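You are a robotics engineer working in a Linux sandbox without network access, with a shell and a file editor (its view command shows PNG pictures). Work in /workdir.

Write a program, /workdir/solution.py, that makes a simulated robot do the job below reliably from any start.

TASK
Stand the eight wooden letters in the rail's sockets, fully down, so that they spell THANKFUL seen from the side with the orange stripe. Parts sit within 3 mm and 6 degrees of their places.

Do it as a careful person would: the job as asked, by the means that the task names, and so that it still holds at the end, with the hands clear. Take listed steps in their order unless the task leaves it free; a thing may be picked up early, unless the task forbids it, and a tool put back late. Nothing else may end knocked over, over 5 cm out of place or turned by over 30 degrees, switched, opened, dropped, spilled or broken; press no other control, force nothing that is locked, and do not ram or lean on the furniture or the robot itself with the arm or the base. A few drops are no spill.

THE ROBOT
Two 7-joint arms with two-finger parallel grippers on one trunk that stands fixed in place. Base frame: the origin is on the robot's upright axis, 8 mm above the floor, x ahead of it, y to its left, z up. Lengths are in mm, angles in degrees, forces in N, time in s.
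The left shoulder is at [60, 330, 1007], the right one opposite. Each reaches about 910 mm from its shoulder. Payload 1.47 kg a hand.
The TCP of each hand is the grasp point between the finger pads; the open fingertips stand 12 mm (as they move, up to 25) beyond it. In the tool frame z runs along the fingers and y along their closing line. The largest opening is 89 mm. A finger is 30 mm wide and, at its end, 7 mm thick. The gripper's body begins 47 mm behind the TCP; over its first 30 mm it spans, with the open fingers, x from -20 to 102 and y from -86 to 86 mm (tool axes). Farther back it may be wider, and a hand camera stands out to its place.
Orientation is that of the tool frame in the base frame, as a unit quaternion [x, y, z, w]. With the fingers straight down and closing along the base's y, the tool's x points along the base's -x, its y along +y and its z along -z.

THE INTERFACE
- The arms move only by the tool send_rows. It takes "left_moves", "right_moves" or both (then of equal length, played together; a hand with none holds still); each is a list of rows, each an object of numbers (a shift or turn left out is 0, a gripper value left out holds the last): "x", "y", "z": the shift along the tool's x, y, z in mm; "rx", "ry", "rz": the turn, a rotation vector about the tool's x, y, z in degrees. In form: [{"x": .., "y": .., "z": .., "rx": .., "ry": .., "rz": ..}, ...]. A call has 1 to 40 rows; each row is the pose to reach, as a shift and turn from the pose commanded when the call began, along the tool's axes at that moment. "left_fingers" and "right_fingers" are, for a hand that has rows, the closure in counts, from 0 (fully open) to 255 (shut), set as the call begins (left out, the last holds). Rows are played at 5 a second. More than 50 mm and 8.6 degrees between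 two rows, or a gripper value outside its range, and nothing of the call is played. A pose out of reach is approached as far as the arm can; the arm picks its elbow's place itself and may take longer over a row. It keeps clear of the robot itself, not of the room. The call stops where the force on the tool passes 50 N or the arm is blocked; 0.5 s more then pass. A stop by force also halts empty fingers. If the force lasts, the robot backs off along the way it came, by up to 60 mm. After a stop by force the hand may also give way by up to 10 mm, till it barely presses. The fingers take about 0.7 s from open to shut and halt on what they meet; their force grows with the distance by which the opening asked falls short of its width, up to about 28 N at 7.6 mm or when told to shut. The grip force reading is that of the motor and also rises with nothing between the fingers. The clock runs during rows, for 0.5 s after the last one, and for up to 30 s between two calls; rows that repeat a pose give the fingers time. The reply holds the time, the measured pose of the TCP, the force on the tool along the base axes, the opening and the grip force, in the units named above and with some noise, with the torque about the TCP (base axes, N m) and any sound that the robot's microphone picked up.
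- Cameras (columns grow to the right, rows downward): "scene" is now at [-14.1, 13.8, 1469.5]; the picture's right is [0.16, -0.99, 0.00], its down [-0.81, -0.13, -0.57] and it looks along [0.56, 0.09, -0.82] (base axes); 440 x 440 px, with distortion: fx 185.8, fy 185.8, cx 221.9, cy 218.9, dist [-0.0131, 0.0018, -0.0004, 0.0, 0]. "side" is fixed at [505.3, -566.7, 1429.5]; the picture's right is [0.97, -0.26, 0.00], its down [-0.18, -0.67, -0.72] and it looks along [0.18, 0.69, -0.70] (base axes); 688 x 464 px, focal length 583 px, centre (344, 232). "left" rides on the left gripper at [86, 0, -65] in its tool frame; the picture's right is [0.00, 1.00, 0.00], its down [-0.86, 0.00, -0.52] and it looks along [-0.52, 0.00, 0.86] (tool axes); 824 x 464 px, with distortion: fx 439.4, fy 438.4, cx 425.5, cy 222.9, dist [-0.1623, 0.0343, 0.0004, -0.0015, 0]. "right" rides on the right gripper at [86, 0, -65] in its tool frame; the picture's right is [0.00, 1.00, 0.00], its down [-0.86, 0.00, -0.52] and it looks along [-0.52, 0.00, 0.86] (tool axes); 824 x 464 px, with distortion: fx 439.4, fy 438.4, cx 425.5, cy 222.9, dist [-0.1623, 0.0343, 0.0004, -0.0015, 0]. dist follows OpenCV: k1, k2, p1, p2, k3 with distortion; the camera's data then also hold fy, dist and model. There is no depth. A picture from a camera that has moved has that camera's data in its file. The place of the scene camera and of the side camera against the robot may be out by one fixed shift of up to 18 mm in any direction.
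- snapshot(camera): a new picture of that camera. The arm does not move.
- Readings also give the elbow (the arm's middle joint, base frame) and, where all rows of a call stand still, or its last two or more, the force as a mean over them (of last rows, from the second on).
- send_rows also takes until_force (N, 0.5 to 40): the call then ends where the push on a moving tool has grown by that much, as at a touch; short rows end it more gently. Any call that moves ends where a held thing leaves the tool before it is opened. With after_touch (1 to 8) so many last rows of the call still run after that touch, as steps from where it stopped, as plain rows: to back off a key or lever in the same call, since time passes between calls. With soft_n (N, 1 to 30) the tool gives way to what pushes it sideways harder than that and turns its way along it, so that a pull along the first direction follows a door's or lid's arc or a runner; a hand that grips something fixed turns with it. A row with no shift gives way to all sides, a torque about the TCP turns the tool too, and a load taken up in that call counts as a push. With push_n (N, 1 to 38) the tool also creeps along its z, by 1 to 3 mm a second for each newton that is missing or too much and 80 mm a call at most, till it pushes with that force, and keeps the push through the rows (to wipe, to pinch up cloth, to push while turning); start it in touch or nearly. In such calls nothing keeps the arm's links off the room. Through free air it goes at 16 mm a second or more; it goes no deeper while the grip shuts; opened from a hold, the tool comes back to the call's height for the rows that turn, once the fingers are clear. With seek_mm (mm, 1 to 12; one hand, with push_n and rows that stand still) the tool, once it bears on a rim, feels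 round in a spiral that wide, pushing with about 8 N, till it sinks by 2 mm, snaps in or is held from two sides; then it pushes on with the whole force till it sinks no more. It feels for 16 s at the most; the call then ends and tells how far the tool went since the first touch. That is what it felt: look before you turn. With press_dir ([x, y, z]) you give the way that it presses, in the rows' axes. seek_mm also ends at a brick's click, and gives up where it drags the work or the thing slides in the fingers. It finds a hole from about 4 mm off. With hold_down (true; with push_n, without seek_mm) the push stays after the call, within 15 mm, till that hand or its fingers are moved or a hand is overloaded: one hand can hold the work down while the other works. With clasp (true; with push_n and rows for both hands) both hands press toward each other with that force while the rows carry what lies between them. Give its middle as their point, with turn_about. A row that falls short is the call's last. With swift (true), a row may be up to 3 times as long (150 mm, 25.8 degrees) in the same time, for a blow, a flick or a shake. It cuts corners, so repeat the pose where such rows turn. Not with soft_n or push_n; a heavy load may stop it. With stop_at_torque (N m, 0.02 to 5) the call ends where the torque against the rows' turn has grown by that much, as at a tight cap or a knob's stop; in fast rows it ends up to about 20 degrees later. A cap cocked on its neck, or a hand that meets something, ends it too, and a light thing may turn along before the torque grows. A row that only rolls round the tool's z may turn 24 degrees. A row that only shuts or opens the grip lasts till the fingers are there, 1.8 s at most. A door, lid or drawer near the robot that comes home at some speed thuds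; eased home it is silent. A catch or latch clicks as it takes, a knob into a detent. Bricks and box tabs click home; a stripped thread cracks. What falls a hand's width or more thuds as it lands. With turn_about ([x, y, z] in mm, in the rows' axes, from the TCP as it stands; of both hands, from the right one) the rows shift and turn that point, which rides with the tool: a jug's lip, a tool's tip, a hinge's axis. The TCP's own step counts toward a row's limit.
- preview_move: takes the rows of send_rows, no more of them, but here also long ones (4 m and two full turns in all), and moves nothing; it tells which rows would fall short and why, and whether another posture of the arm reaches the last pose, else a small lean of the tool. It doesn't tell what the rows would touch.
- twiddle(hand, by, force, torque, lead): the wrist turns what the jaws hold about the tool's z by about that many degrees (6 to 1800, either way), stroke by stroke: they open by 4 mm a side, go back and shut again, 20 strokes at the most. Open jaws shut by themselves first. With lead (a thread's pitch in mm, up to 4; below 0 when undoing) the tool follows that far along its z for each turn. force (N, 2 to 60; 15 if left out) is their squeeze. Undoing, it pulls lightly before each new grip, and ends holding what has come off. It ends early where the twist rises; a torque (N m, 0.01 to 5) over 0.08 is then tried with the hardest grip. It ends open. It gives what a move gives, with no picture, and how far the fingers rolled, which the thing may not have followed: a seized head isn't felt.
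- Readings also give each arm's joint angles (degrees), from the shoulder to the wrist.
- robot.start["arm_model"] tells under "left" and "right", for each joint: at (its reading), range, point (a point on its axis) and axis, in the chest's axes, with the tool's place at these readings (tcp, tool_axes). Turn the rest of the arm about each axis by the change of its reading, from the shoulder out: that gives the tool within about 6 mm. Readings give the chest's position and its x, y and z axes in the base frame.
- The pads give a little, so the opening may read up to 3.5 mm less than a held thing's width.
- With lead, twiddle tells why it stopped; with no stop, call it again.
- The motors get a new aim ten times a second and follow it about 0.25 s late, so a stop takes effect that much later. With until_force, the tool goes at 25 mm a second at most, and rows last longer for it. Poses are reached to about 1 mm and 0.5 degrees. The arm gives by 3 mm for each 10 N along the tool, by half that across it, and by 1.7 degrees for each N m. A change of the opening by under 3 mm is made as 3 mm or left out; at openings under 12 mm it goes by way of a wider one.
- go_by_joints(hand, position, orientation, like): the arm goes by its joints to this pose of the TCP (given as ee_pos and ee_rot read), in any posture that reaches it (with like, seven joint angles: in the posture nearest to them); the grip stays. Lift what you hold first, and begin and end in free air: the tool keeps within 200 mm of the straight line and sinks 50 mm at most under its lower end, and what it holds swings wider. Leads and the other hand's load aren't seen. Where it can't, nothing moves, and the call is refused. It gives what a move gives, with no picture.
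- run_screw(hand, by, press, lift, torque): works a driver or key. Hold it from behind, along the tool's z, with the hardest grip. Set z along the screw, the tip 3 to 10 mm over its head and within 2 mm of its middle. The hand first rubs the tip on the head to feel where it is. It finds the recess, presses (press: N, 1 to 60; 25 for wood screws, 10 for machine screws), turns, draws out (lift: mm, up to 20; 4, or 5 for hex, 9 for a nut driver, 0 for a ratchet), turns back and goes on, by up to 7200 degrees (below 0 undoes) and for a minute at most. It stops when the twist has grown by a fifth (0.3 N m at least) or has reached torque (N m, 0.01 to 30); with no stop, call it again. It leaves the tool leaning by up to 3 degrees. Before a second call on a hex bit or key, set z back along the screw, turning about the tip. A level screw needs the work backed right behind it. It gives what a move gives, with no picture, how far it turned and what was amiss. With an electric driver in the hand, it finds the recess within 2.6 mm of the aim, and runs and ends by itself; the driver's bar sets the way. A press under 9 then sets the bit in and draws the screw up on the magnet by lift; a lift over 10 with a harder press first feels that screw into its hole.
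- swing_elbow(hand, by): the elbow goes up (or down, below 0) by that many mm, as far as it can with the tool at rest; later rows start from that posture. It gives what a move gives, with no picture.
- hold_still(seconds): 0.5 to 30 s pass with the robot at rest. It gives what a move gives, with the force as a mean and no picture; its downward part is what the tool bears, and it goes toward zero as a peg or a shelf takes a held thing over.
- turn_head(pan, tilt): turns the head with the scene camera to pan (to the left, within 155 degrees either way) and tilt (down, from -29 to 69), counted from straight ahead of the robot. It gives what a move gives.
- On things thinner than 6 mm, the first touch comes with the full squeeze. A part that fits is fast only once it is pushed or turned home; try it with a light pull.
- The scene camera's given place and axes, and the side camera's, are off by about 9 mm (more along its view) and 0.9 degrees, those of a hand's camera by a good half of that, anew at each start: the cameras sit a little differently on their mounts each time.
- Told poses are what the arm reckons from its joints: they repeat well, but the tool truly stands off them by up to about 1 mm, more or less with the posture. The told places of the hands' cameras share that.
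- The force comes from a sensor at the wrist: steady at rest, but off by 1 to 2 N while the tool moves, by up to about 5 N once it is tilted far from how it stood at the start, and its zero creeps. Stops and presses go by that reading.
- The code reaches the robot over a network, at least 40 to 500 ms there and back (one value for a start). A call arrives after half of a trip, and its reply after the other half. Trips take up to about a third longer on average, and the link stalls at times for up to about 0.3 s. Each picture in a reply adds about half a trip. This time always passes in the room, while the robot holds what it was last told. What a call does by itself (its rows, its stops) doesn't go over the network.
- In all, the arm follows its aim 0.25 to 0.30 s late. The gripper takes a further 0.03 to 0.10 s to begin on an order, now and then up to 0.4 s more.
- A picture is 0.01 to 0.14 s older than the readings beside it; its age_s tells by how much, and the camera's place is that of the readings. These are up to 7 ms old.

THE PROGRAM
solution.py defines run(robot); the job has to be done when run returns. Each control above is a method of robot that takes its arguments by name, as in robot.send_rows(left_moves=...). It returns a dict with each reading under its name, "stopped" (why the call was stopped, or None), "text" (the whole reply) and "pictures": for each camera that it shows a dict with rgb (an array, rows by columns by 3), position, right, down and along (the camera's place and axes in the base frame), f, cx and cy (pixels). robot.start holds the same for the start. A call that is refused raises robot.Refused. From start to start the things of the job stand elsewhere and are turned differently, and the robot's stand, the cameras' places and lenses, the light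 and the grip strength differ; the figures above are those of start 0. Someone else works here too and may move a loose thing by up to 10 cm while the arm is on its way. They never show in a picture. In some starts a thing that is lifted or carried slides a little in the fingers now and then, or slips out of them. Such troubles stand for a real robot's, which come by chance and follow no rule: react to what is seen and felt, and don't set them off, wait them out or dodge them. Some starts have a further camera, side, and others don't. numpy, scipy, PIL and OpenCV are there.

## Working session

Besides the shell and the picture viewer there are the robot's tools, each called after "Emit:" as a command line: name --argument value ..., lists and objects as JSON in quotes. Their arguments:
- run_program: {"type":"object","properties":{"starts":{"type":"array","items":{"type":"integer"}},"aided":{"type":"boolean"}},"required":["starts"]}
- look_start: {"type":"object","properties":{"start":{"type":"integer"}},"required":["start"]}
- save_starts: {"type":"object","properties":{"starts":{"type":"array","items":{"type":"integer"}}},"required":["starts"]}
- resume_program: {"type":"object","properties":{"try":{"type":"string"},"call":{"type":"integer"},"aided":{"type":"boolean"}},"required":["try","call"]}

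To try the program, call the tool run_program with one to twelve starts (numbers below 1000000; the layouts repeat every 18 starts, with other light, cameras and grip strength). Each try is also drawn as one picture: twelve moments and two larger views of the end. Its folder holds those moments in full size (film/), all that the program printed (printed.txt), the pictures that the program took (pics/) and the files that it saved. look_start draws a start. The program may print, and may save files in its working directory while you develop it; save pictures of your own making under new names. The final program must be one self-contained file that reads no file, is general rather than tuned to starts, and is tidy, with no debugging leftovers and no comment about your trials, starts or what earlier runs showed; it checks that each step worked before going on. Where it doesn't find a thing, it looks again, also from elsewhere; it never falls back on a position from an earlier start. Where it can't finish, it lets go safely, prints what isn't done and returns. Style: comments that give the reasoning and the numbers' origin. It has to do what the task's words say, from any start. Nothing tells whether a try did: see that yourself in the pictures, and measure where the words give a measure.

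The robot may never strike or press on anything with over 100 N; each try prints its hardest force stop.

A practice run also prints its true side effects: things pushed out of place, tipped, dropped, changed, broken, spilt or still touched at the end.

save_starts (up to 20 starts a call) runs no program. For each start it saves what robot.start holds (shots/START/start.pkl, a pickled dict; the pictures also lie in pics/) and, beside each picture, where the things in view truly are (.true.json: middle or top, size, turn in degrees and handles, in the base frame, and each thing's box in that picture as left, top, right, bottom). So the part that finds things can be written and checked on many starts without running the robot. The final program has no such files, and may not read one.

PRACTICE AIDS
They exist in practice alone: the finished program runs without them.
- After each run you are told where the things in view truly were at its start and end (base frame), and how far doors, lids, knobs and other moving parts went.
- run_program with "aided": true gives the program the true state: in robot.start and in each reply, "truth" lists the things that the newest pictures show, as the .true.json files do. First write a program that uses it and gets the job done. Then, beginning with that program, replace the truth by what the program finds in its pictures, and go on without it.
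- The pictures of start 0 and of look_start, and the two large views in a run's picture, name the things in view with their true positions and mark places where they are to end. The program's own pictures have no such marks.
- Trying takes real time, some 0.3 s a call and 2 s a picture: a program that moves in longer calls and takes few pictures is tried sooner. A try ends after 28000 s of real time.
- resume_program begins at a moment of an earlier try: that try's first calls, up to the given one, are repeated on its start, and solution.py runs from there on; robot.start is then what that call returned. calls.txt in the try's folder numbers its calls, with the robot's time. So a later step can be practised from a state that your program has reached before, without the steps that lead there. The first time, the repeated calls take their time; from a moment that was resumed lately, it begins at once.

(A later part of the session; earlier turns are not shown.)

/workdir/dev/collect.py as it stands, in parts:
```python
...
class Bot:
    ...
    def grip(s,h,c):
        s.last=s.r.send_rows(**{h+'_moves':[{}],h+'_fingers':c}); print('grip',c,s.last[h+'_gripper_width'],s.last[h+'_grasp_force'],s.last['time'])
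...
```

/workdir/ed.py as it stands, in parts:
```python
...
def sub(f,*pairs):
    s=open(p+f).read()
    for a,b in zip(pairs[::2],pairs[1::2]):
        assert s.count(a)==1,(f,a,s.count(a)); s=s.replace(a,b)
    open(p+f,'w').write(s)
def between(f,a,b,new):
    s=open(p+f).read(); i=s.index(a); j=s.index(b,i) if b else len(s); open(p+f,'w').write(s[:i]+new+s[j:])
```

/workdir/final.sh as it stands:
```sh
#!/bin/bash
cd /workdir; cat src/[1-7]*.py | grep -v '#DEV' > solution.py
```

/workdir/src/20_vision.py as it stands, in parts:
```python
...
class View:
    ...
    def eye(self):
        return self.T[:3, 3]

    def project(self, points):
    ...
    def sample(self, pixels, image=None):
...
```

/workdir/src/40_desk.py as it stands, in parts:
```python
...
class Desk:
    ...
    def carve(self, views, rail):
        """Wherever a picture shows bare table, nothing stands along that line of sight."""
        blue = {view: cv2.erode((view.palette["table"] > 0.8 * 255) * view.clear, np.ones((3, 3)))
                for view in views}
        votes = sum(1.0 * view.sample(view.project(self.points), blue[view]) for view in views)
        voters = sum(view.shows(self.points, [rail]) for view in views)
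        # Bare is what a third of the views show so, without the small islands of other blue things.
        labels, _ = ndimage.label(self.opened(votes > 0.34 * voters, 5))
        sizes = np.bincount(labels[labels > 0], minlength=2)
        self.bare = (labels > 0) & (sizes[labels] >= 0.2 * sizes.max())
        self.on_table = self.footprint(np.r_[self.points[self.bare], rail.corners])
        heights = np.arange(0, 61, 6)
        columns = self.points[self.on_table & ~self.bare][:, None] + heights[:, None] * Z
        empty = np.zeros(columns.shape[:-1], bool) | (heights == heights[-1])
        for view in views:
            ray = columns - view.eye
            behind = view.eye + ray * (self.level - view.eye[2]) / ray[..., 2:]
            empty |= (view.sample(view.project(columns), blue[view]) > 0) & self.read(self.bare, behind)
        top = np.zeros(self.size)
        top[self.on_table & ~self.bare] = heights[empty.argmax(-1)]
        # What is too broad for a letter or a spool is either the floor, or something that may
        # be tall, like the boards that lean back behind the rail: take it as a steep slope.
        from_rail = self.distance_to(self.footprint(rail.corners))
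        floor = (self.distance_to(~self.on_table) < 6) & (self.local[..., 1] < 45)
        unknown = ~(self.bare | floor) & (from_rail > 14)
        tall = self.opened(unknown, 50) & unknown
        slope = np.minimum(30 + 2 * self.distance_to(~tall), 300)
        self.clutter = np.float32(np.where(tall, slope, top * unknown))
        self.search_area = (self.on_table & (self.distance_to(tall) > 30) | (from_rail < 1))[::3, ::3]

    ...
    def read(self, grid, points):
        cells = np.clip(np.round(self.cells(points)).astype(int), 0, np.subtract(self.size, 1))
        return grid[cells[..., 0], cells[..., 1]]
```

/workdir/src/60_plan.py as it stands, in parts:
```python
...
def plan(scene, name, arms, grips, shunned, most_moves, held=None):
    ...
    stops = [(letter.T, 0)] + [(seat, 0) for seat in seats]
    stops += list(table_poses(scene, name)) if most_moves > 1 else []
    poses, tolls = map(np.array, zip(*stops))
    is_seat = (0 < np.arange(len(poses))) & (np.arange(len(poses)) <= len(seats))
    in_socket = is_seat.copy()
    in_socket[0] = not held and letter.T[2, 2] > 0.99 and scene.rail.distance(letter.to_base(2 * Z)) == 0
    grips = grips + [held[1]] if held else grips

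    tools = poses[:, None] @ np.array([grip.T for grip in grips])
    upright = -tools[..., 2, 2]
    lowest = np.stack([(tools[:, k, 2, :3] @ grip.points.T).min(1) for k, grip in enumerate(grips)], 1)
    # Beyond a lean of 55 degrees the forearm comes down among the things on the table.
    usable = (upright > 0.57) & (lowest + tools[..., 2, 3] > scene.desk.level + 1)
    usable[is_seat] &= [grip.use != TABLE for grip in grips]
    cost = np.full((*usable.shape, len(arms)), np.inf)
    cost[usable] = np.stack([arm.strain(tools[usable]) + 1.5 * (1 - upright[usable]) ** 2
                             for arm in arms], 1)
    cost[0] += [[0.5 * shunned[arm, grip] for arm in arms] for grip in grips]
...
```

View /workdir/runs/022_start154/film.png

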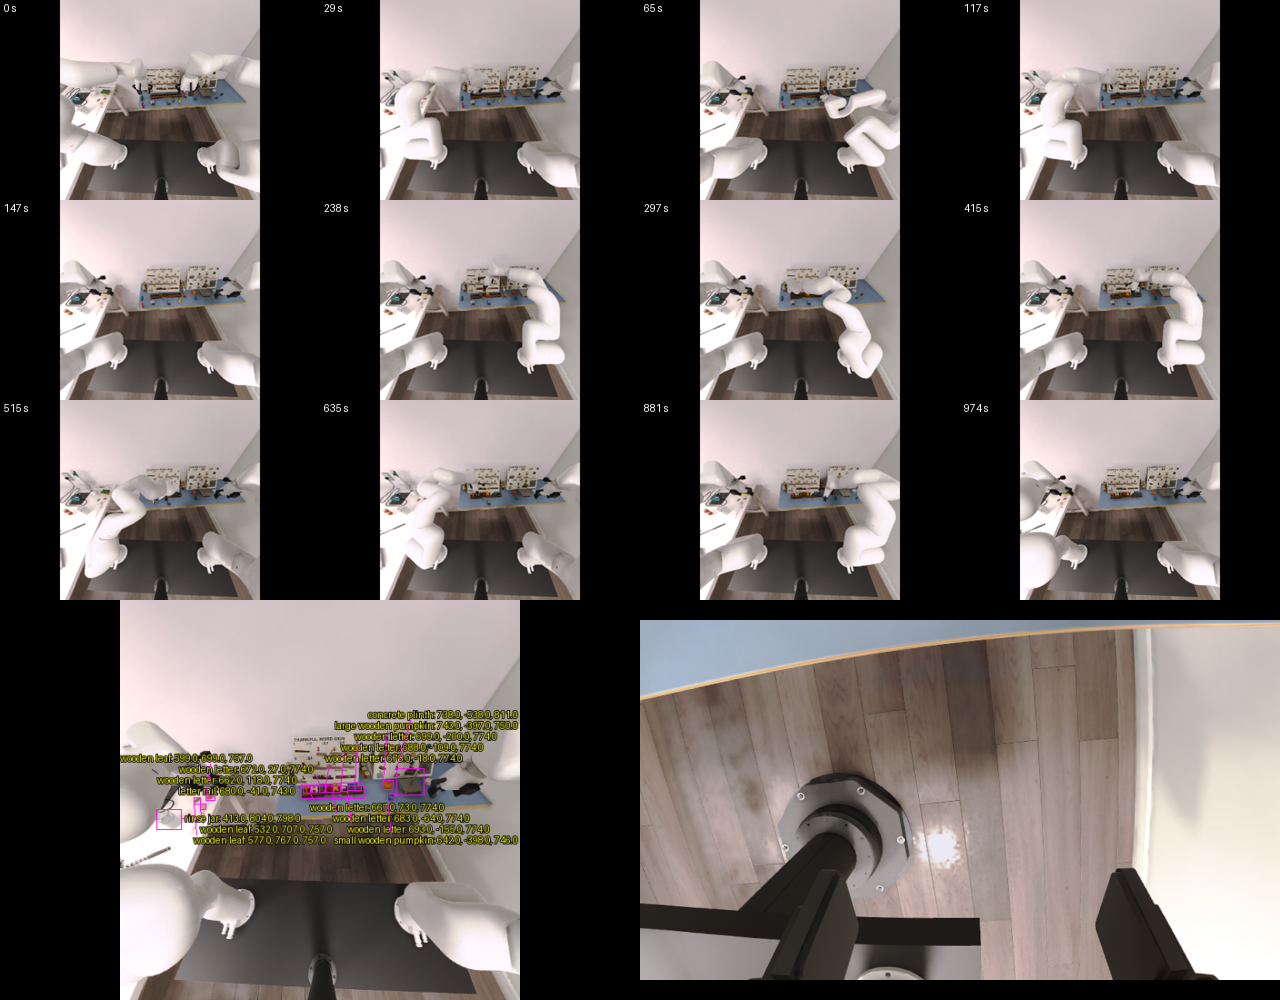

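```bash
cd /workdir && cat > /tmp/m.py <<'EOF'
import sys; sys.path.insert(0,'/workdir')
from ed import *
between('40_desk.py','        heights = np.arange(0, 61, 6)','        # What is too broad','''        # Over each covered cell, climb in steps of 6 mm till some view sees through to the table.
        top, covered = np.zeros(self.size), self.on_table & ~self.bare
        for height in range(0, 60, 6):
            for view in views:
                layer = self.points[covered] + height * Z
                ray = layer - view.eye
                behind = view.eye + ray * (self.level - view.eye[2]) / ray[:, 2:]
                through = (view.sample(view.project(layer), blue[view]) > 0) & self.read(self.bare, behind)
                covered[covered] = ~through
            top += 6 * covered
''')
sub('60_plan.py','''    tools = poses[:, None] @ np.array([grip.T for grip in grips])
''','''    tools = np.float32(poses)[:, None] @ np.float32([grip.T for grip in grips])
''')
EOF
python3 /tmp/m.py; ./final.sh; ./build.sh; (python3 mem.py solution 021_start135 > /tmp/a.txt &  python3 mem.py solution 016_start116 > /tmp/b.txt; wait); tail -4 /tmp/a.txt; tail -4 /tmp/b.txt; python3 - <<'EOF'
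import numpy as np
a=np.random.rand(50,40)>0.5; v=np.random.rand(a.sum())>0.5; b=a.copy(); b[a]=v; a[a]=v; print((a==b).all())
EOF
```

```text
stock       24.3s anon 179 maxrss 231 
[ 676.96 -246.4   725.17] 0.96793 44668 1.3162376e+07 A[551.5, -419.4, 756.6]0.76 F[549.4, -333.9, 756.5]0.77 H[550.5, -88.7, 734.0]0.88 K[624.1, -130.6, 756.1]0.86 L[595.4, -177.0, 733.8]0.83 N[597.3, -25.2, 756.3]0.85 T[486.8, -250.4, 756.3]0.81 U[681.4, 63.3, 755.7]0.79
plan        23.6s anon 201 maxrss 282 
F1.15 U1.16 A1.17 T1.21 N1.23 K1.24 H4.41 H2.93 H1.14 L4.36 L2.88 L1.18
stock       25.5s anon 176 maxrss 243 
[719.35 -77.93 734.83] 1.04589 41164 1.2268574e+07 A[614.1, -271.3, 768.3]0.75 F[491.4, -350.8, 769.9]0.86 H[610.4, 20.4, 744.9]0.89 K[639.8, -54.5, 768.8]0.83 L[580.0, -199.6, 744.1]0.84 N[613.8, 130.2, 768.8]0.85 T[528.0, -291.0, 768.3]0.82 U[675.5, 178.6, 768.1]0.87
plan        27.3s anon 199 maxrss 256 
F1.23 T1.35 N1.39 A1.42 K1.48 U2.49 L4.25 L2.89 L1.19 H5.25 H3.85 H2.12
True
```

Emit:
run_program --starts '[156,157,158,159,160,161,169,170,171,180,183,190]'

```text
start 156: the program ran to its end; ended at 886 s after 435 calls; force stops 0; side effects: none; picture: runs/023_start156/film.png
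truly, at the start (base frame, mm): letter rail middle [776.0, 147.0, 743.0], turned -77.0 degrees; wooden letter middle [655.0, -53.0, 760.0], turned 36.0 degrees; wooden letter middle [603.0, 204.0, 738.0], turned -75.0 degrees; wooden letter middle [734.0, -123.0, 760.0], turned 108.0 degrees; wooden letter middle [686.0, 416.0, 760.0], turned 140.0 degrees; wooden letter middle [710.0, 29.0, 760.0], turned -112.0 degrees; wooden letter middle [684.0, -155.0, 760.0], turned 42.0 degrees; wooden letter middle [622.0, 284.0, 760.0], turned -69.0 degrees; wooden letter middle [710.0, 102.0, 738.0], turned -73.0 degrees; thread spool middle [768.0, 421.0, 753.0], turned 14.0 degrees; thread spool middle [815.0, 441.0, 753.0], turned 14.0 degrees
truly, at the end (base frame, mm): letter rail middle [777.0, 146.0, 743.0], turned -77.0 degrees; wooden letter middle [741.0, 298.0, 773.0], turned 103.0 degrees; wooden letter middle [752.0, 255.0, 773.0], turned -77.0 degrees; wooden letter middle [761.0, 211.0, 773.0], turned 103.0 degrees; wooden letter middle [772.0, 168.0, 773.0], turned -77.0 degrees; wooden letter middle [782.0, 124.0, 773.0], turned -77.0 degrees; wooden letter middle [792.0, 81.0, 773.0], turned -78.0 degrees; wooden letter middle [802.0, 38.0, 773.0], turned -77.0 degrees; wooden letter middle [813.0, -6.0, 773.0], turned -75.0 degrees; thread spool middle [768.0, 421.0, 753.0], turned 14.0 degrees
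Looking again: the fingers didn't close on the H as they should.
Done: THANKFUL stands in the rail.

start 157: the program ran to its end; ended at 1338 s after 654 calls; force stops 0; side effects: none; picture: runs/023_start157/film.png
truly, at the start (base frame, mm): letter rail middle [674.0, -129.0, 756.0], turned -101.0 degrees; wooden letter middle [558.0, -366.0, 775.0], turned -175.0 degrees; wooden letter middle [565.0, -33.0, 750.0], turned -87.0 degrees; wooden letter middle [572.0, -447.0, 775.0], turned 172.0 degrees; wooden letter middle [611.0, -126.0, 775.0], turned 80.0 degrees; wooden letter middle [590.0, 121.0, 775.0], turned -131.0 degrees; wooden letter middle [475.0, -350.0, 775.0], turned -127.0 degrees; wooden letter middle [493.0, -224.0, 775.0], turned 92.0 degrees; wooden letter middle [572.0, -180.0, 750.0], turned -102.0 degrees; small wooden pumpkin middle [494.0, -504.0, 756.0], turned -136.0 degrees; large wooden pumpkin middle [591.0, -532.0, 761.0], turned -46.0 degrees; thread spool middle [701.0, -434.0, 764.0], turned -11.0 degrees; thread spool middle [797.0, 79.0, 764.0], turned -11.0 degrees; thread spool middle [751.0, -436.0, 764.0], turned -11.0 degrees
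truly, at the end (base frame, mm): letter rail middle [675.0, -127.0, 756.0], turned -101.0 degrees; wooden letter middle [709.0, 48.0, 790.0], turned -101.0 degrees; wooden letter middle [699.0, -2.0, 790.0], turned -102.0 degrees; wooden letter middle [690.0, -52.0, 790.0], turned 79.0 degrees; wooden letter middle [680.0, -102.0, 790.0], turned -101.0 degrees; wooden letter middle [670.0, -153.0, 790.0], turned -101.0 degrees; wooden letter middle [660.0, -202.0, 790.0], turned -101.0 degrees; wooden letter middle [651.0, -252.0, 790.0], turned 79.0 degrees; wooden letter middle [641.0, -301.0, 790.0], turned -101.0 degrees; small wooden pumpkin middle [494.0, -504.0, 756.0], turned -136.0 degrees; large wooden pumpkin middle [592.0, -535.0, 761.0], turned -44.0 degrees; concrete plinth middle [545.0, -666.0, 821.0], turned -101.0 degrees; thread spool middle [701.0, -434.0, 764.0], turned -11.0 degrees; rinse jar middle [619.0, 714.0, 809.0], turned -11.0 degrees; wooden leaf middle [706.0, 586.0, 768.0], turned 19.0 degrees; thread spool middle [751.0, -436.0, 764.0], turned -11.0 degrees
Looking again: the F slipped out of the fingers.
Looking again: the A slipped out of the fingers.
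Looking again: the L isn't where it should be.
Looking again: the A slipped out of the fingers.
Done: THANKFUL stands in the rail.

start 158: the program ran to its end; ended at 950 s after 574 calls; force stops 0; side effects: none; picture: runs/023_start158/film.png
truly, at the start (base frame, mm): letter rail middle [647.0, -300.0, 741.0], turned -104.0 degrees; wooden letter middle [506.0, -464.0, 759.0], turned -133.0 degrees; wooden letter middle [595.0, -167.0, 736.0], turned -92.0 degrees; wooden letter middle [531.0, -243.0, 759.0], turned -43.0 degrees; wooden letter middle [516.0, -162.0, 759.0], turned -110.0 degrees; wooden letter middle [669.0, -48.0, 759.0], turned 2.0 degrees; wooden letter middle [539.0, -389.0, 759.0], turned 28.0 degrees; wooden letter middle [569.0, -63.0, 759.0], turned -13.0 degrees; wooden letter middle [531.0, -325.0, 736.0], turned -100.0 degrees; small wooden pumpkin middle [465.0, -624.0, 743.0], turned -139.0 degrees; large wooden pumpkin middle [559.0, -658.0, 751.0], turned -49.0 degrees; thread spool middle [674.0, -566.0, 750.0], turned -14.0 degrees; thread spool middle [799.0, -59.0, 750.0], turned -14.0 degrees; concrete plinth middle [507.0, -789.0, 813.0], turned -104.0 degrees
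truly, at the end (base frame, mm): letter rail middle [647.0, -299.0, 741.0], turned -104.0 degrees; wooden letter middle [687.0, -137.0, 773.0], turned -104.0 degrees; wooden letter middle [676.0, -183.0, 773.0], turned 76.0 degrees; wooden letter middle [664.0, -229.0, 773.0], turned 75.0 degrees; wooden letter middle [652.0, -275.0, 773.0], turned -104.0 degrees; wooden letter middle [641.0, -322.0, 773.0], turned -104.0 degrees; wooden letter middle [629.0, -368.0, 773.0], turned -105.0 degrees; wooden letter middle [618.0, -414.0, 773.0], turned 76.0 degrees; wooden letter middle [606.0, -460.0, 773.0], turned -104.0 degrees; small wooden pumpkin middle [465.0, -624.0, 743.0], turned -139.0 degrees; rinse jar middle [656.0, 584.0, 795.0], turned -14.0 degrees; hammer middle [484.0, 668.0, 761.0], turned -76.0 degrees; large wooden pumpkin middle [559.0, -658.0, 751.0], turned -49.0 degrees; thread spool middle [674.0, -566.0, 750.0], turned -14.0 degrees; wooden leaf middle [736.0, 452.0, 754.0], turned 16.0 degrees; thread spool middle [725.0, -571.0, 750.0], turned -14.0 degrees
Looking again: the fingers met something on their way to the H.
Looking again: the H isn't where it should be.
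Looking again: the U didn't find its socket.
Done: THANKFUL stands in the rail.

start 159: the program ran to its end; ended at 941 s after 521 calls; force stops 0; side effects: none; picture: runs/023_start159/film.png
truly, at the start (base frame, mm): letter rail middle [729.0, -116.0, 745.0], turned -90.0 degrees; wooden letter middle [741.0, -405.0, 763.0], turned 163.0 degrees; wooden letter middle [635.0, 7.0, 740.0], turned -71.0 degrees; wooden letter middle [608.0, -227.0, 763.0], turned 162.0 degrees; wooden letter middle [641.0, 106.0, 763.0], turned 89.0 degrees; wooden letter middle [587.0, -60.0, 763.0], turned 99.0 degrees; wooden letter middle [643.0, -62.0, 763.0], turned 99.0 degrees; wooden letter middle [736.0, 166.0, 763.0], turned 157.0 degrees; wooden letter middle [638.0, -134.0, 740.0], turned -75.0 degrees; small wooden pumpkin middle [629.0, -472.0, 747.0], turned -126.0 degrees
truly, at the end (base frame, mm): letter rail middle [729.0, -115.0, 745.0], turned -90.0 degrees; wooden letter middle [728.0, 53.0, 778.0], turned 90.0 degrees; wooden letter middle [728.0, 5.0, 778.0], turned -89.0 degrees; wooden letter middle [728.0, -43.0, 778.0], turned -90.0 degrees; wooden letter middle [729.0, -90.0, 778.0], turned -90.0 degrees; wooden letter middle [729.0, -139.0, 778.0], turned -90.0 degrees; wooden letter middle [729.0, -187.0, 778.0], turned -90.0 degrees; wooden letter middle [729.0, -235.0, 778.0], turned 90.0 degrees; wooden letter middle [729.0, -282.0, 778.0], turned -90.0 degrees; small wooden pumpkin middle [629.0, -472.0, 747.0], turned -126.0 degrees; rinse jar middle [545.0, 749.0, 799.0], turned -1.0 degrees; wooden leaf middle [652.0, 638.0, 758.0], turned 29.0 degrees; large wooden pumpkin middle [729.0, -483.0, 754.0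], turned -36.0 degrees; wooden leaf middle [717.0, 622.0, 758.0], turned 109.0 degrees; concrete plinth middle [707.0, -623.0, 810.0], turned -91.0 degrees
Looking again: the U slipped out of the fingers.
Looking again: the L slipped out of the fingers.
Done: THANKFUL stands in the rail.

start 160: the program ran to its end; ended at 666 s after 415 calls; force stops 0; side effects: none; picture: runs/023_start160/film.png
truly, at the start (base frame, mm): letter rail middle [652.0, -278.0, 752.0], turned -105.0 degrees; wooden letter middle [450.0, -354.0, 770.0], turned 5.0 degrees; wooden letter middle [563.0, -187.0, 747.0], turned -110.0 degrees; wooden letter middle [507.0, -376.0, 770.0], turned 17.0 degrees; wooden letter middle [600.0, 25.0, 770.0], turned 4.0 degrees; wooden letter middle [504.0, -124.0, 770.0], turned -114.0 degrees; wooden letter middle [524.0, -532.0, 770.0], turned -14.0 degrees; wooden letter middle [638.0, -26.0, 770.0], turned 79.0 degrees; wooden letter middle [527.0, -270.0, 747.0], turned -101.0 degrees; small wooden pumpkin middle [455.0, -585.0, 754.0], turned -139.0 degrees; large wooden pumpkin middle [550.0, -618.0, 760.0], turned -49.0 degrees; thread spool middle [665.0, -526.0, 761.0], turned -14.0 degrees; concrete plinth middle [498.0, -749.0, 817.0], turned -104.0 degrees; thread spool middle [715.0, -530.0, 761.0], turned -14.0 degrees
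truly, at the end (base frame, mm): letter rail middle [652.0, -278.0, 752.0], turned -105.0 degrees; wooden letter middle [693.0, -121.0, 783.0], turned 75.0 degrees; wooden letter middle [681.0, -166.0, 783.0], turned 75.0 degrees; wooden letter middle [670.0, -211.0, 783.0], turned 76.0 degrees; wooden letter middle [659.0, -256.0, 783.0], turned -105.0 degrees; wooden letter middle [647.0, -301.0, 783.0], turned -105.0 degrees; wooden letter middle [635.0, -346.0, 783.0], turned -104.0 degrees; wooden letter middle [623.0, -390.0, 783.0], turned 75.0 degrees; wooden letter middle [612.0, -435.0, 783.0], turned -104.0 degrees; small wooden pumpkin middle [455.0, -585.0, 754.0], turned -139.0 degrees; large wooden pumpkin middle [550.0, -618.0, 760.0], turned -49.0 degrees; rinse jar middle [643.0, 624.0, 806.0], turned -14.0 degrees; thread spool middle [665.0, -526.0, 761.0], turned -14.0 degrees; wooden leaf middle [723.0, 492.0, 765.0], turned 16.0 degrees; thread spool middle [715.0, -530.0, 761.0], turned -14.0 degrees; concrete plinth middle [498.0, -749.0, 817.0], turned -104.0 degrees
Looking again: the fingers didn't close on the L as they should.
Done: THANKFUL stands in the rail.

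start 161: the program ran to its end; ended at 635 s after 383 calls; force stops 0; side effects: none; picture: runs/023_start161/film.png
truly, at the start (base frame, mm): letter rail middle [662.0, -121.0, 740.0], turned -103.0 degrees; wooden letter middle [532.0, -279.0, 757.0], turned 13.0 degrees; wooden letter middle [587.0, 1.0, 735.0], turned -100.0 degrees; wooden letter middle [542.0, -213.0, 757.0], turned -106.0 degrees; wooden letter middle [577.0, 59.0, 757.0], turned 80.0 degrees; wooden letter middle [683.0, 92.0, 757.0], turned 174.0 degrees; wooden letter middle [521.0, -6.0, 757.0], turned 65.0 degrees; wooden letter middle [569.0, -80.0, 757.0], turned 32.0 degrees; wooden letter middle [565.0, -143.0, 735.0], turned -106.0 degrees; small wooden pumpkin middle [504.0, -470.0, 743.0], turned -135.0 degrees; large wooden pumpkin middle [601.0, -497.0, 750.0], turned -45.0 degrees; thread spool middle [798.0, 117.0, 752.0], turned -10.0 degrees; thread spool middle [709.0, -398.0, 752.0], turned -10.0 degrees; thread spool middle [848.0, 116.0, 752.0], turned -10.0 degrees; thread spool middle [760.0, -398.0, 752.0], turned -10.0 degrees; concrete plinth middle [558.0, -632.0, 816.0], turned -100.0 degrees
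truly, at the end (base frame, mm): letter rail middle [662.0, -122.0, 740.0], turned -103.0 degrees; wooden letter middle [697.0, 27.0, 770.0], turned 77.0 degrees; wooden letter middle [686.0, -15.0, 770.0], turned -103.0 degrees; wooden letter middle [677.0, -58.0, 770.0], turned -103.0 degrees; wooden letter middle [667.0, -101.0, 770.0], turned -103.0 degrees; wooden letter middle [657.0, -143.0, 770.0], turned -103.0 degrees; wooden letter middle [647.0, -186.0, 770.0], turned -103.0 degrees; wooden letter middle [637.0, -228.0, 770.0], turned 77.0 degrees; wooden letter middle [627.0, -271.0, 770.0], turned -103.0 degrees; small wooden pumpkin middle [504.0, -470.0, 743.0], turned -135.0 degrees; large wooden pumpkin middle [601.0, -497.0, 750.0], turned -45.0 degrees; concrete plinth middle [558.0, -632.0, 816.0], turned -100.0 degrees; thread spool middle [709.0, -398.0, 752.0], turned -10.0 degrees; leaf topper middle [457.0, -743.0, 731.0], turned -70.0 degrees; rinse jar middle [611.0, 749.0, 795.0], turned -10.0 degrees; leaflet middle [747.0, -664.0, 866.0], turned -100.0 degrees
Done: THANKFUL stands in the rail.

start 169: the program ran to its end; ended at 621 s after 372 calls; force stops 0; side effects: none; picture: runs/023_start169/film.png
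truly, at the start (base frame, mm): letter rail middle [726.0, -43.0, 759.0], turned -86.0 degrees; wooden letter middle [636.0, -217.0, 778.0], turned 125.0 degrees; wooden letter middle [603.0, 37.0, 754.0], turned -83.0 degrees; wooden letter middle [655.0, -369.0, 778.0], turned -8.0 degrees; wooden letter middle [616.0, 132.0, 778.0], turned -109.0 degrees; wooden letter middle [568.0, 184.0, 778.0], turned 9.0 degrees; wooden letter middle [602.0, -345.0, 778.0], turned -113.0 degrees; wooden letter middle [639.0, -21.0, 778.0], turned -115.0 degrees; wooden letter middle [621.0, -99.0, 754.0], turned -125.0 degrees; leaf topper middle [652.0, -723.0, 749.0], turned -58.0 degrees; small wooden pumpkin middle [641.0, -446.0, 760.0], turned -123.0 degrees
truly, at the end (base frame, mm): letter rail middle [726.0, -44.0, 759.0], turned -86.0 degrees; wooden letter middle [714.0, 125.0, 792.0], turned 94.0 degrees; wooden letter middle [718.0, 77.0, 792.0], turned -86.0 degrees; wooden letter middle [721.0, 29.0, 792.0], turned 94.0 degrees; wooden letter middle [724.0, -19.0, 792.0], turned -86.0 degrees; wooden letter middle [727.0, -68.0, 792.0], turned -86.0 degrees; wooden letter middle [731.0, -116.0, 792.0], turned -86.0 degrees; wooden letter middle [734.0, -164.0, 792.0], turned -86.0 degrees; wooden letter middle [737.0, -212.0, 792.0], turned -86.0 degrees; small wooden pumpkin middle [641.0, -446.0, 760.0], turned -123.0 degrees; wooden leaf middle [604.0, 663.0, 772.0], turned 32.0 degrees; rinse jar middle [491.0, 768.0, 813.0], turned 2.0 degrees; large wooden pumpkin middle [741.0, -452.0, 765.0], turned -33.0 degrees; concrete plinth middle [727.0, -593.0, 828.0], turned -88.0 degrees; wooden leaf middle [652.0, 720.0, 772.0], turned -18.0 degrees
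Done: THANKFUL stands in the rail.

start 170: the program ran to its end; ended at 686 s after 392 calls; force stops 0; side effects: none; picture: runs/023_start170/film.png
truly, at the start (base frame, mm): letter rail middle [720.0, -78.0, 750.0], turned -100.0 degrees; wooden letter middle [529.0, -291.0, 769.0], turned -165.0 degrees; wooden letter middle [610.0, 20.0, 745.0], turned -107.0 degrees; wooden letter middle [615.0, -271.0, 769.0], turned -167.0 degrees; wooden letter middle [614.0, 130.0, 769.0], turned -71.0 degrees; wooden letter middle [640.0, -55.0, 769.0], turned 2.0 degrees; wooden letter middle [492.0, -351.0, 769.0], turned -74.0 degrees; wooden letter middle [675.0, 179.0, 769.0], turned 117.0 degrees; wooden letter middle [581.0, -200.0, 745.0], turned -116.0 degrees; small wooden pumpkin middle [539.0, -458.0, 751.0], turned -135.0 degrees
truly, at the end (base frame, mm): letter rail middle [720.0, -77.0, 750.0], turned -101.0 degrees; wooden letter middle [752.0, 92.0, 783.0], turned -100.0 degrees; wooden letter middle [743.0, 44.0, 783.0], turned -101.0 degrees; wooden letter middle [734.0, -5.0, 783.0], turned -101.0 degrees; wooden letter middle [725.0, -53.0, 783.0], turned -100.0 degrees; wooden letter middle [715.0, -102.0, 783.0], turned -101.0 degrees; wooden letter middle [706.0, -150.0, 783.0], turned -101.0 degrees; wooden letter middle [697.0, -198.0, 783.0], turned 79.0 degrees; wooden letter middle [688.0, -246.0, 783.0], turned -100.0 degrees; small wooden pumpkin middle [539.0, -458.0, 751.0], turned -135.0 degrees; large wooden pumpkin middle [636.0, -485.0, 756.0], turned -45.0 degrees; concrete plinth middle [593.0, -620.0, 823.0], turned -100.0 degrees; leaf topper middle [493.0, -731.0, 739.0], turned -70.0 degrees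; thread spool middle [744.0, -385.0, 761.0], turned -10.0 degrees
Done: THANKFUL stands in the rail.

start 171: the program ran to its end; ended at 632 s after 407 calls; force stops 0; side effects: none; picture: runs/023_start171/film.png
truly, at the start (base frame, mm): letter rail middle [677.0, -247.0, 739.0], turned 79.0 degrees; wooden letter middle [487.0, -251.0, 756.0], turned 103.0 degrees; wooden letter middle [551.0, -89.0, 734.0], turned -99.0 degrees; wooden letter middle [552.0, -420.0, 756.0], turned 72.0 degrees; wooden letter middle [597.0, -26.0, 756.0], turned -107.0 degrees; wooden letter middle [624.0, -131.0, 756.0], turned 158.0 degrees; wooden letter middle [550.0, -334.0, 756.0], turned -84.0 degrees; wooden letter middle [681.0, 63.0, 756.0], turned -170.0 degrees; wooden letter middle [596.0, -177.0, 734.0], turned -95.0 degrees; small wooden pumpkin middle [507.0, -559.0, 740.0], turned -135.0 degrees; large wooden pumpkin middle [604.0, -587.0, 746.0], turned -45.0 degrees
truly, at the end (base frame, mm): letter rail middle [674.0, -244.0, 739.0], turned 79.0 degrees; wooden letter middle [645.0, -401.0, 770.0], turned -100.0 degrees; wooden letter middle [653.0, -356.0, 770.0], turned -101.0 degrees; wooden letter middle [661.0, -311.0, 770.0], turned 79.0 degrees; wooden letter middle [669.0, -267.0, 770.0], turned 80.0 degrees; wooden letter middle [678.0, -222.0, 770.0], turned 80.0 degrees; wooden letter middle [686.0, -177.0, 770.0], turned 81.0 degrees; wooden letter middle [694.0, -132.0, 770.0], turned 79.0 degrees; wooden letter middle [703.0, -88.0, 770.0], turned 80.0 degrees; small wooden pumpkin middle [507.0, -559.0, 740.0], turned -135.0 degrees; large wooden pumpkin middle [604.0, -587.0, 746.0], turned -45.0 degrees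; rinse jar middle [622.0, 659.0, 793.0], turned -10.0 degrees; thread spool middle [713.0, -488.0, 750.0], turned -10.0 degrees; wooden leaf middle [710.0, 532.0, 752.0], turned 20.0 degrees; hammer middle [444.0, 731.0, 760.0], turned -72.0 degrees; concrete plinth middle [560.0, -721.0, 809.0], turned -100.0 degrees
Done: THANKFUL stands in the rail.

start 180: the program ran to its end; ended at 687 s after 401 calls; force stops 0; side effects: none; picture: runs/023_start180/film.png
truly, at the start (base frame, mm): letter rail middle [782.0, 63.0, 741.0], turned -76.0 degrees; wooden letter middle [710.0, -249.0, 758.0], turned -153.0 degrees; wooden letter middle [675.0, 170.0, 736.0], turned -76.0 degrees; wooden letter middle [695.0, -150.0, 758.0], turned 132.0 degrees; wooden letter middle [610.0, 241.0, 758.0], turned 10.0 degrees; wooden letter middle [652.0, 72.0, 758.0], turned -55.0 degrees; wooden letter middle [727.0, -63.0, 758.0], turned -18.0 degrees; wooden letter middle [682.0, 302.0, 758.0], turned 175.0 degrees; wooden letter middle [671.0, 13.0, 736.0], turned -88.0 degrees; small wooden pumpkin middle [734.0, -342.0, 742.0], turned -115.0 degrees; large wooden pumpkin middle [834.0, -334.0, 749.0], turned -25.0 degrees; thread spool middle [902.0, -203.0, 750.0], turned 10.0 degrees; thread spool middle [949.0, -186.0, 750.0], turned 10.0 degrees; concrete plinth middle [840.0, -475.0, 813.0], turned -80.0 degrees; thread spool middle [1000.0, -185.0, 750.0], turned 10.0 degrees
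truly, at the end (base frame, mm): letter rail middle [783.0, 62.0, 741.0], turned -76.0 degrees; wooden letter middle [745.0, 214.0, 771.0], turned 104.0 degrees; wooden letter middle [756.0, 171.0, 771.0], turned -76.0 degrees; wooden letter middle [767.0, 127.0, 771.0], turned 104.0 degrees; wooden letter middle [777.0, 84.0, 771.0], turned -76.0 degrees; wooden letter middle [788.0, 40.0, 771.0], turned -76.0 degrees; wooden letter middle [798.0, -3.0, 771.0], turned -76.0 degrees; wooden letter middle [809.0, -46.0, 771.0], turned 104.0 degrees; wooden letter middle [820.0, -90.0, 771.0], turned -76.0 degrees; wooden leaf middle [540.0, 751.0, 754.0], turned 40.0 degrees; small wooden pumpkin middle [734.0, -342.0, 742.0], turned -115.0 degrees; wooden leaf middle [607.0, 748.0, 754.0], turned 120.0 degrees
Done: THANKFUL stands in the rail.

start 183: the program ran to its end; ended at 744 s after 391 calls; force stops 0; side effects: none; picture: runs/023_start183/film.png
truly, at the start (base frame, mm): letter rail middle [721.0, -63.0, 758.0], turned -97.0 degrees; wooden letter middle [597.0, -201.0, 777.0], turned 43.0 degrees; wooden letter middle [608.0, 66.0, 753.0], turned -83.0 degrees; wooden letter middle [677.0, -349.0, 777.0], turned -126.0 degrees; wooden letter middle [602.0, 152.0, 777.0], turned 95.0 degrees; wooden letter middle [631.0, -31.0, 777.0], turned -23.0 degrees; wooden letter middle [564.0, -298.0, 777.0], turned -160.0 degrees; wooden letter middle [576.0, 228.0, 777.0], turned 100.0 degrees; wooden letter middle [602.0, -119.0, 753.0], turned -97.0 degrees; small wooden pumpkin middle [587.0, -440.0, 759.0], turned -128.0 degrees; large wooden pumpkin middle [686.0, -454.0, 766.0], turned -38.0 degrees; thread spool middle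 [781.0, -342.0, 769.0], turned -3.0 degrees; thread spool middle [831.0, -336.0, 769.0], turned -3.0 degrees
truly, at the end (base frame, mm): letter rail middle [722.0, -63.0, 758.0], turned -97.0 degrees; wooden letter middle [742.0, 107.0, 792.0], turned 83.0 degrees; wooden letter middle [736.0, 58.0, 792.0], turned -97.0 degrees; wooden letter middle [731.0, 10.0, 792.0], turned -97.0 degrees; wooden letter middle [725.0, -38.0, 792.0], turned -97.0 degrees; wooden letter middle [719.0, -87.0, 792.0], turned -96.0 degrees; wooden letter middle [713.0, -136.0, 792.0], turned -97.0 degrees; wooden letter middle [708.0, -184.0, 792.0], turned 84.0 degrees; wooden letter middle [702.0, -233.0, 792.0], turned -96.0 degrees; small wooden pumpkin middle [587.0, -440.0, 759.0], turned -128.0 degrees; large wooden pumpkin middle [686.0, -454.0, 766.0], turned -38.0 degrees; concrete plinth middle [660.0, -593.0, 835.0], turned -93.0 degrees; wooden leaf middle [643.0, 669.0, 771.0], turned 27.0 degrees; leaf topper middle [574.0, -716.0, 748.0], turned -63.0 degrees; rinse jar middle [539.0, 783.0, 812.0], turned -3.0 degrees; wooden leaf middle [708.0, 651.0, 771.0], turned 107.0 degrees
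Done: THANKFUL stands in the rail.

start 190: the program ran to its end; ended at 680 s after 414 calls; force stops 0; side effects: none; picture: runs/023_start190/film.png
truly, at the start (base frame, mm): letter rail middle [681.0, -37.0, 743.0], turned -83.0 degrees; wooden letter middle [676.0, -276.0, 761.0], turned 69.0 degrees; wooden letter middle [570.0, 120.0, 738.0], turned -68.0 degrees; wooden letter middle [600.0, -126.0, 761.0], turned -40.0 degrees; wooden letter middle [512.0, 222.0, 761.0], turned -162.0 degrees; wooden letter middle [587.0, -199.0, 761.0], turned 151.0 degrees; wooden letter middle [761.0, -268.0, 761.0], turned 21.0 degrees; wooden letter middle [617.0, 251.0, 761.0], turned 157.0 degrees; wooden letter middle [577.0, -68.0, 738.0], turned -82.0 degrees; small wooden pumpkin middle [642.0, -398.0, 746.0], turned -119.0 degrees
truly, at the end (base frame, mm): letter rail middle [681.0, -37.0, 743.0], turned -83.0 degrees; wooden letter middle [662.0, 123.0, 774.0], turned 97.0 degrees; wooden letter middle [667.0, 77.0, 774.0], turned 97.0 degrees; wooden letter middle [673.0, 31.0, 774.0], turned -83.0 degrees; wooden letter middle [678.0, -14.0, 774.0], turned -83.0 degrees; wooden letter middle [683.0, -59.0, 774.0], turned -83.0 degrees; wooden letter middle [689.0, -105.0, 774.0], turned -83.0 degrees; wooden letter middle [694.0, -150.0, 774.0], turned 96.0 degrees; wooden letter middle [700.0, -196.0, 774.0], turned -83.0 degrees; small wooden pumpkin middle [642.0, -398.0, 746.0], turned -119.0 degrees; wooden leaf middle [532.0, 707.0, 757.0], turned -144.0 degrees; wooden leaf middle [599.0, 699.0, 757.0], turned 116.0 degrees; rinse jar middle [413.0, 804.0, 798.0], turned 6.0 degrees; large wooden pumpkin middle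 [743.0, -397.0, 750.0], turned -29.0 degrees; concrete plinth middle [738.0, -538.0, 811.0], turned -84.0 degrees; wooden leaf middle [577.0, 767.0, 757.0], turned -14.0 degrees
Looking again: the fingers didn't close on the H as they should.
Done: THANKFUL stands in the rail.
```

```bash
cd /workdir && python3 - <<'EOF'
import glob,cv2,numpy as np,re
rows=[]
for s in (156,160,190):
    C=[l.split() for l in open(f'runs/023_start{s}/calls.txt') if l[0].isdigit()]
    t=''.join({'send_rows':'.','snapshot':'S','preview_move':'p','go_by_joints':'J'}[c[-1]] for c in C)
    i=t.index('pS.......p')+1
    print(s,[(c[0],c[1]) for c in C[i:i+8]])
    j=t.index('.pS',i+5)+2
    ims=[]
    for k in (i,j):
        f=glob.glob(f'runs/023_start{s}/pics/{int(C[k][0]):03d}_*.png')[0];im=cv2.imread(f);cv2.putText(im,f[9:],(10,25),0,0.8,(0,0,255),2);ims.append(cv2.resize(im,None,fx=.75,fy=.75,interpolation=cv2.INTER_AREA))
    rows.append(np.hstack(ims))
cv2.imwrite('v/a.png',np.vstack(rows))
EOF
```

```text
156 [('214', '438.0'), ('215', '439.6'), ('216', '444.5'), ('217', '445.6'), ('218', '447.6'), ('219', '448.9'), ('220', '450.9'), ('221', '453.6')]Traceback (most recent call last):
  File "<stdin>", line 11, in <module>
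IndexError: list index out of range
```

View /workdir/v/a.png

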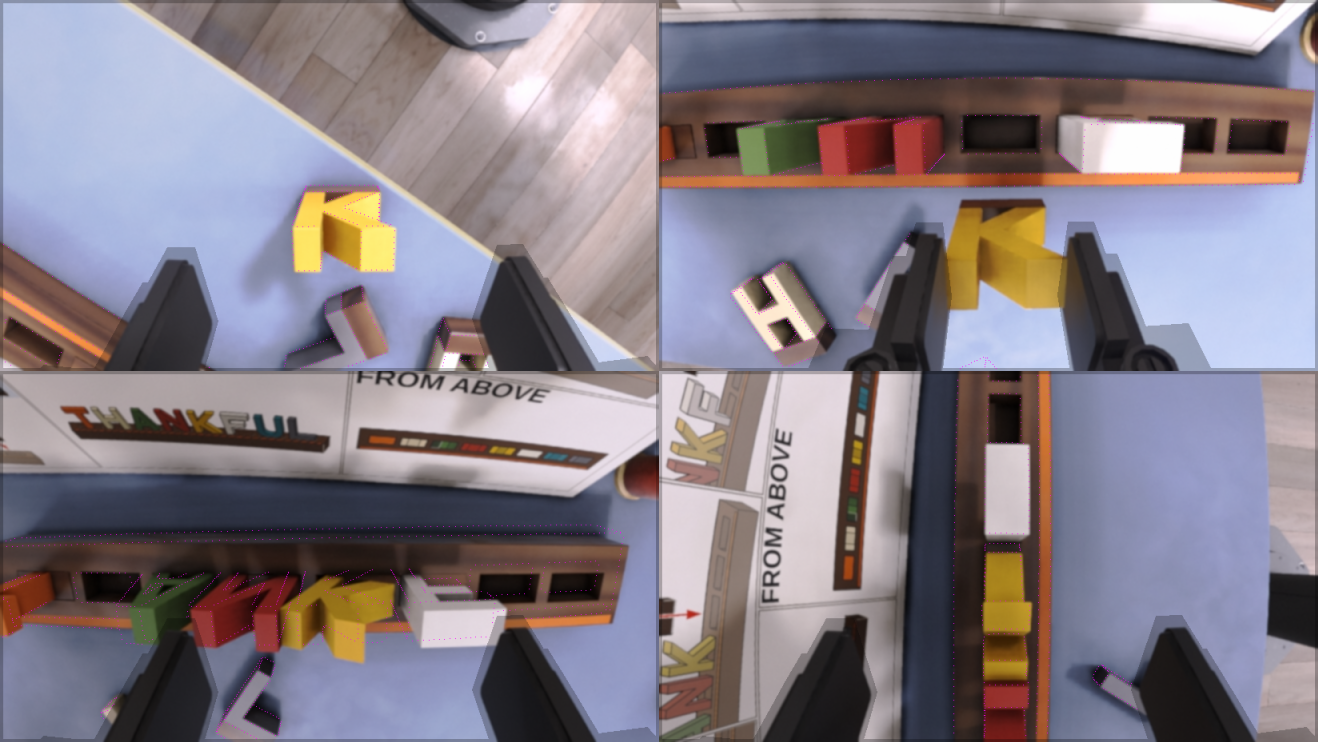

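```bash
cd /workdir && python3 - <<'EOF'
import glob,cv2,numpy as np,re,os
rows=[]
for s in (156,160,190):
    C=[l.split() for l in open(f'runs/023_start{s}/calls.txt') if l[0].isdigit()]
    t=''.join({'send_rows':'.','snapshot':'S','preview_move':'p','go_by_joints':'J'}[c[-1]] for c in C)
    F=sorted((f for f in glob.glob(f'runs/023_start{s}/pics/*.png') if '/000_' not in f),key=lambda f:int(os.path.basename(f).split('_')[0]))
    i=t.index('pS.......p')+1
    print(s,len(F),t.count('S'),[(c[0],c[1]) for c in C[i:i+8]])
    j=t.index('.pS',i+5)+2
    ims=[]
    for k in (i,j):
        f=F[t[:k].count('S')];im=cv2.imread(f);cv2.putText(im,f[9:],(10,25),0,0.8,(0,0,255),2);ims.append(cv2.resize(im,None,fx=.75,fy=.75,interpolation=cv2.INTER_AREA))
    rows.append(np.hstack(ims))
cv2.imwrite('v/close.png',np.vstack(rows))
EOF
```

```text
156 71 71 [('214', '438.0'), ('215', '439.6'), ('216', '444.5'), ('217', '445.6'), ('218', '447.6'), ('219', '448.9'), ('220', '450.9'), ('221', '453.6')]
160 65 65 [('275', '445.2'), ('276', '446.3'), ('277', '450.9'), ('278', '451.8'), ('279', '453.4'), ('280', '454.4'), ('281', '456.0'), ('282', '458.4')]
190 66 66 [('204', '345.0'), ('205', '346.1'), ('206', '350.7'), ('207', '351.5'), ('208', '353.3'), ('209', '354.3'), ('210', '355.9'), ('211', '358.3')]
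```

View /workdir/v/close.png

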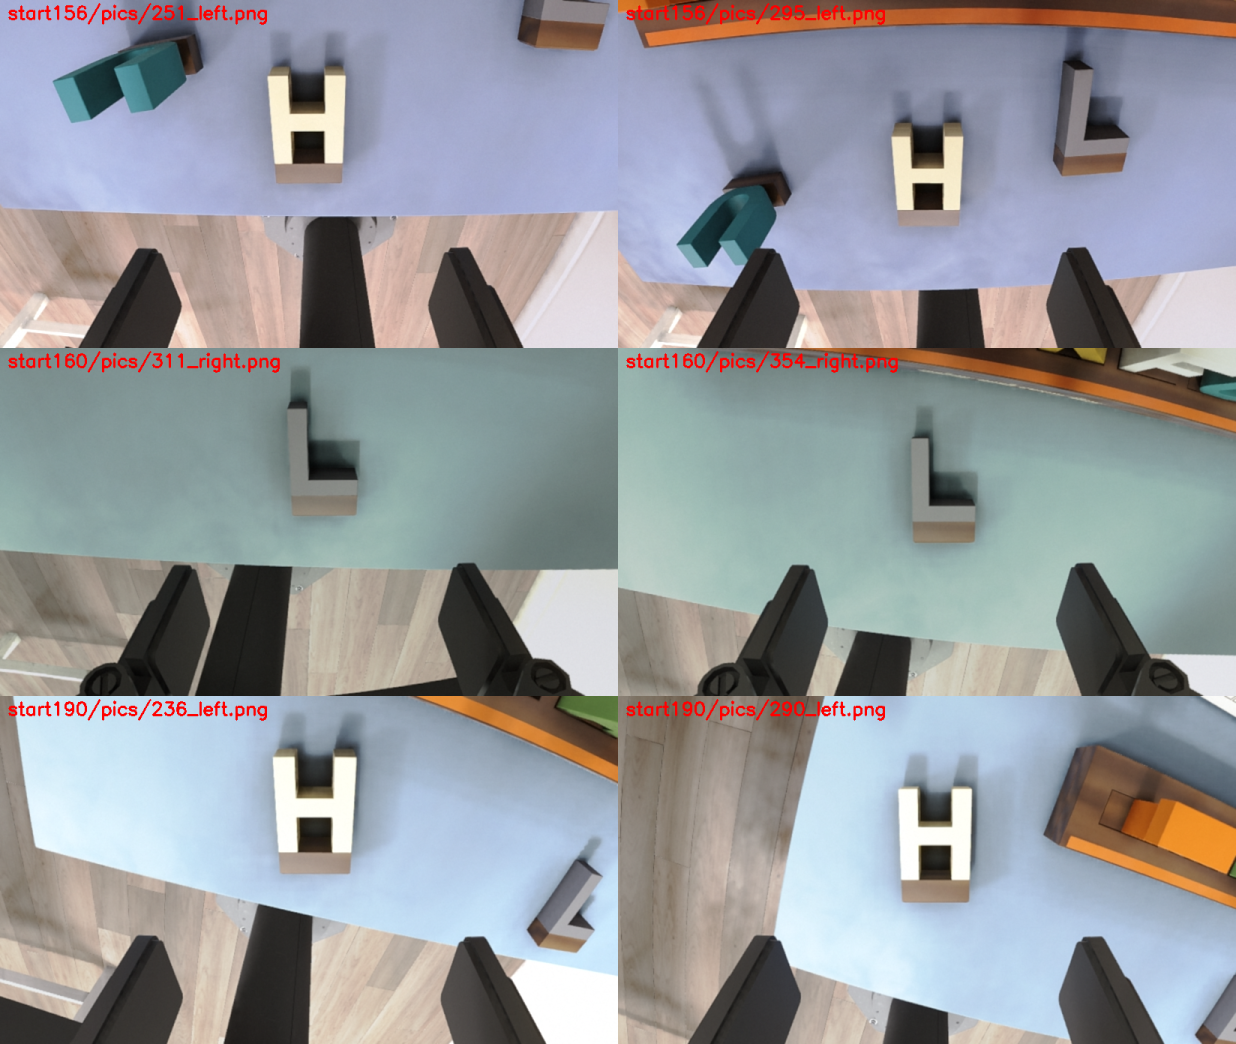

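```bash
cd /workdir && python3 - <<'EOF'
import glob,cv2,numpy as np,os
rows=[]
for s in (157,158,171):
    F=sorted((f for f in glob.glob(f'runs/023_start{s}/pics/*.png') if '/000_' not in f),key=lambda f:int(os.path.basename(f).split('_')[0]))
    ims=[]
    for h in ('left','right'):
        f=[f for f in F if h in f][-1];im=cv2.imread(f)[:330];cv2.putText(im,f[9:],(10,320),0,0.7,(0,0,255),2);ims.append(cv2.resize(im,None,fx=.8,fy=.8,interpolation=cv2.INTER_AREA))
    rows.append(np.hstack(ims))
cv2.imwrite('v/end.png',np.vstack(rows))
EOF
md5sum solution.py runs/023_start190/solution.py; grep -nEi 'trace|#DEV|pickle|open\(|truth|\btrial|start [0-9]|earlier run' solution.py; grep -n 'print(' solution.py; pgrep -af 'meminfo' | grep -v pgrep | cut -c1-80
```

```text
37ff2b00ea4a124b4a70334ee1b4918f  solution.py
37ff2b00ea4a124b4a70334ee1b4918f  runs/023_start190/solution.py
816:        self.on_table = self.footprint(np.r_[self.points[self.bare], rail.corners])
829:        from_rail = self.distance_to(self.footprint(rail.corners))
840:    def footprint(self, points):
846:        near = self.distance_to(self.footprint(letter.corners)) < 14
1085:            cells = self.desk.footprint(body.corners)
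1692:                print(f"Looking again: {trouble}.")
1708:        print(f"Done: {WORD} stands in the rail.")
1711:        print("Not done:", f"{', '.join(left_out)} not seated." if left_out else "the last check.")
```

View /workdir/v/end.png

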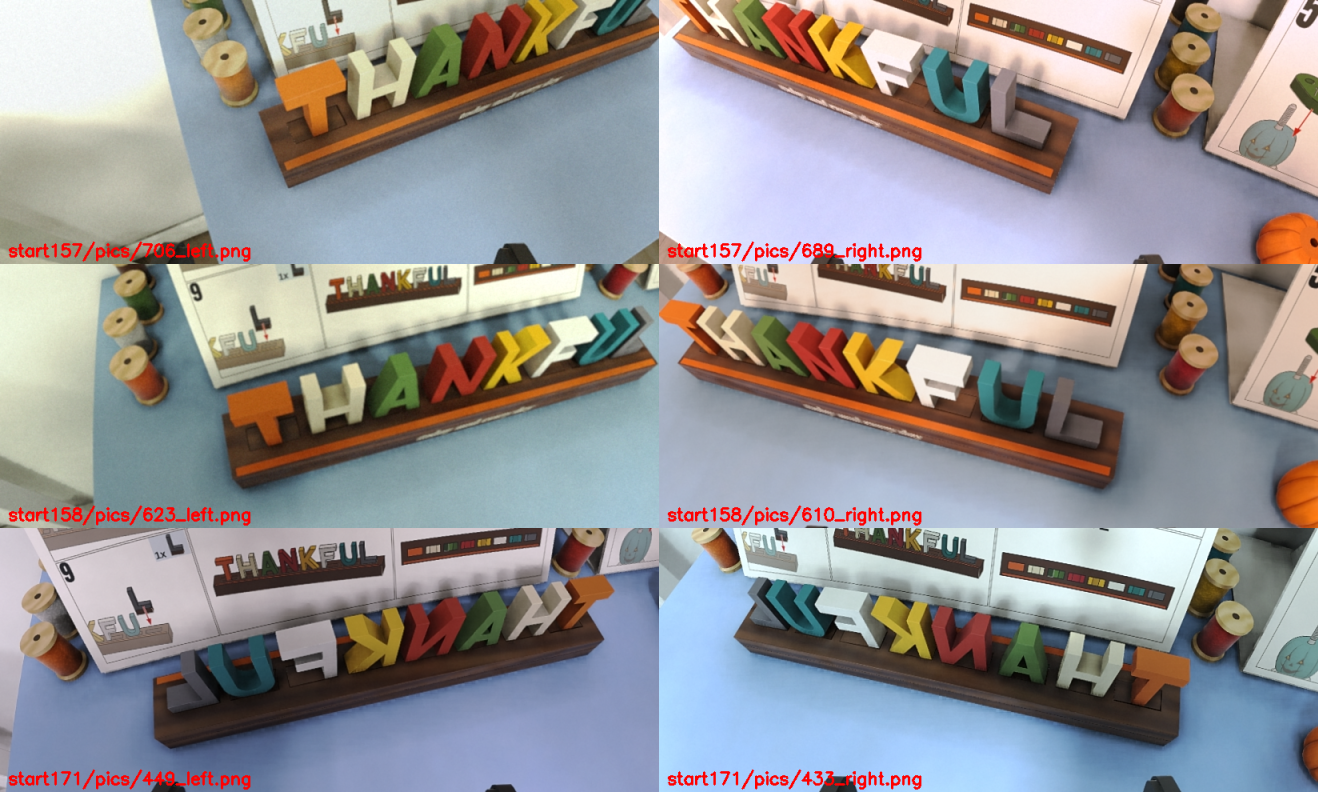

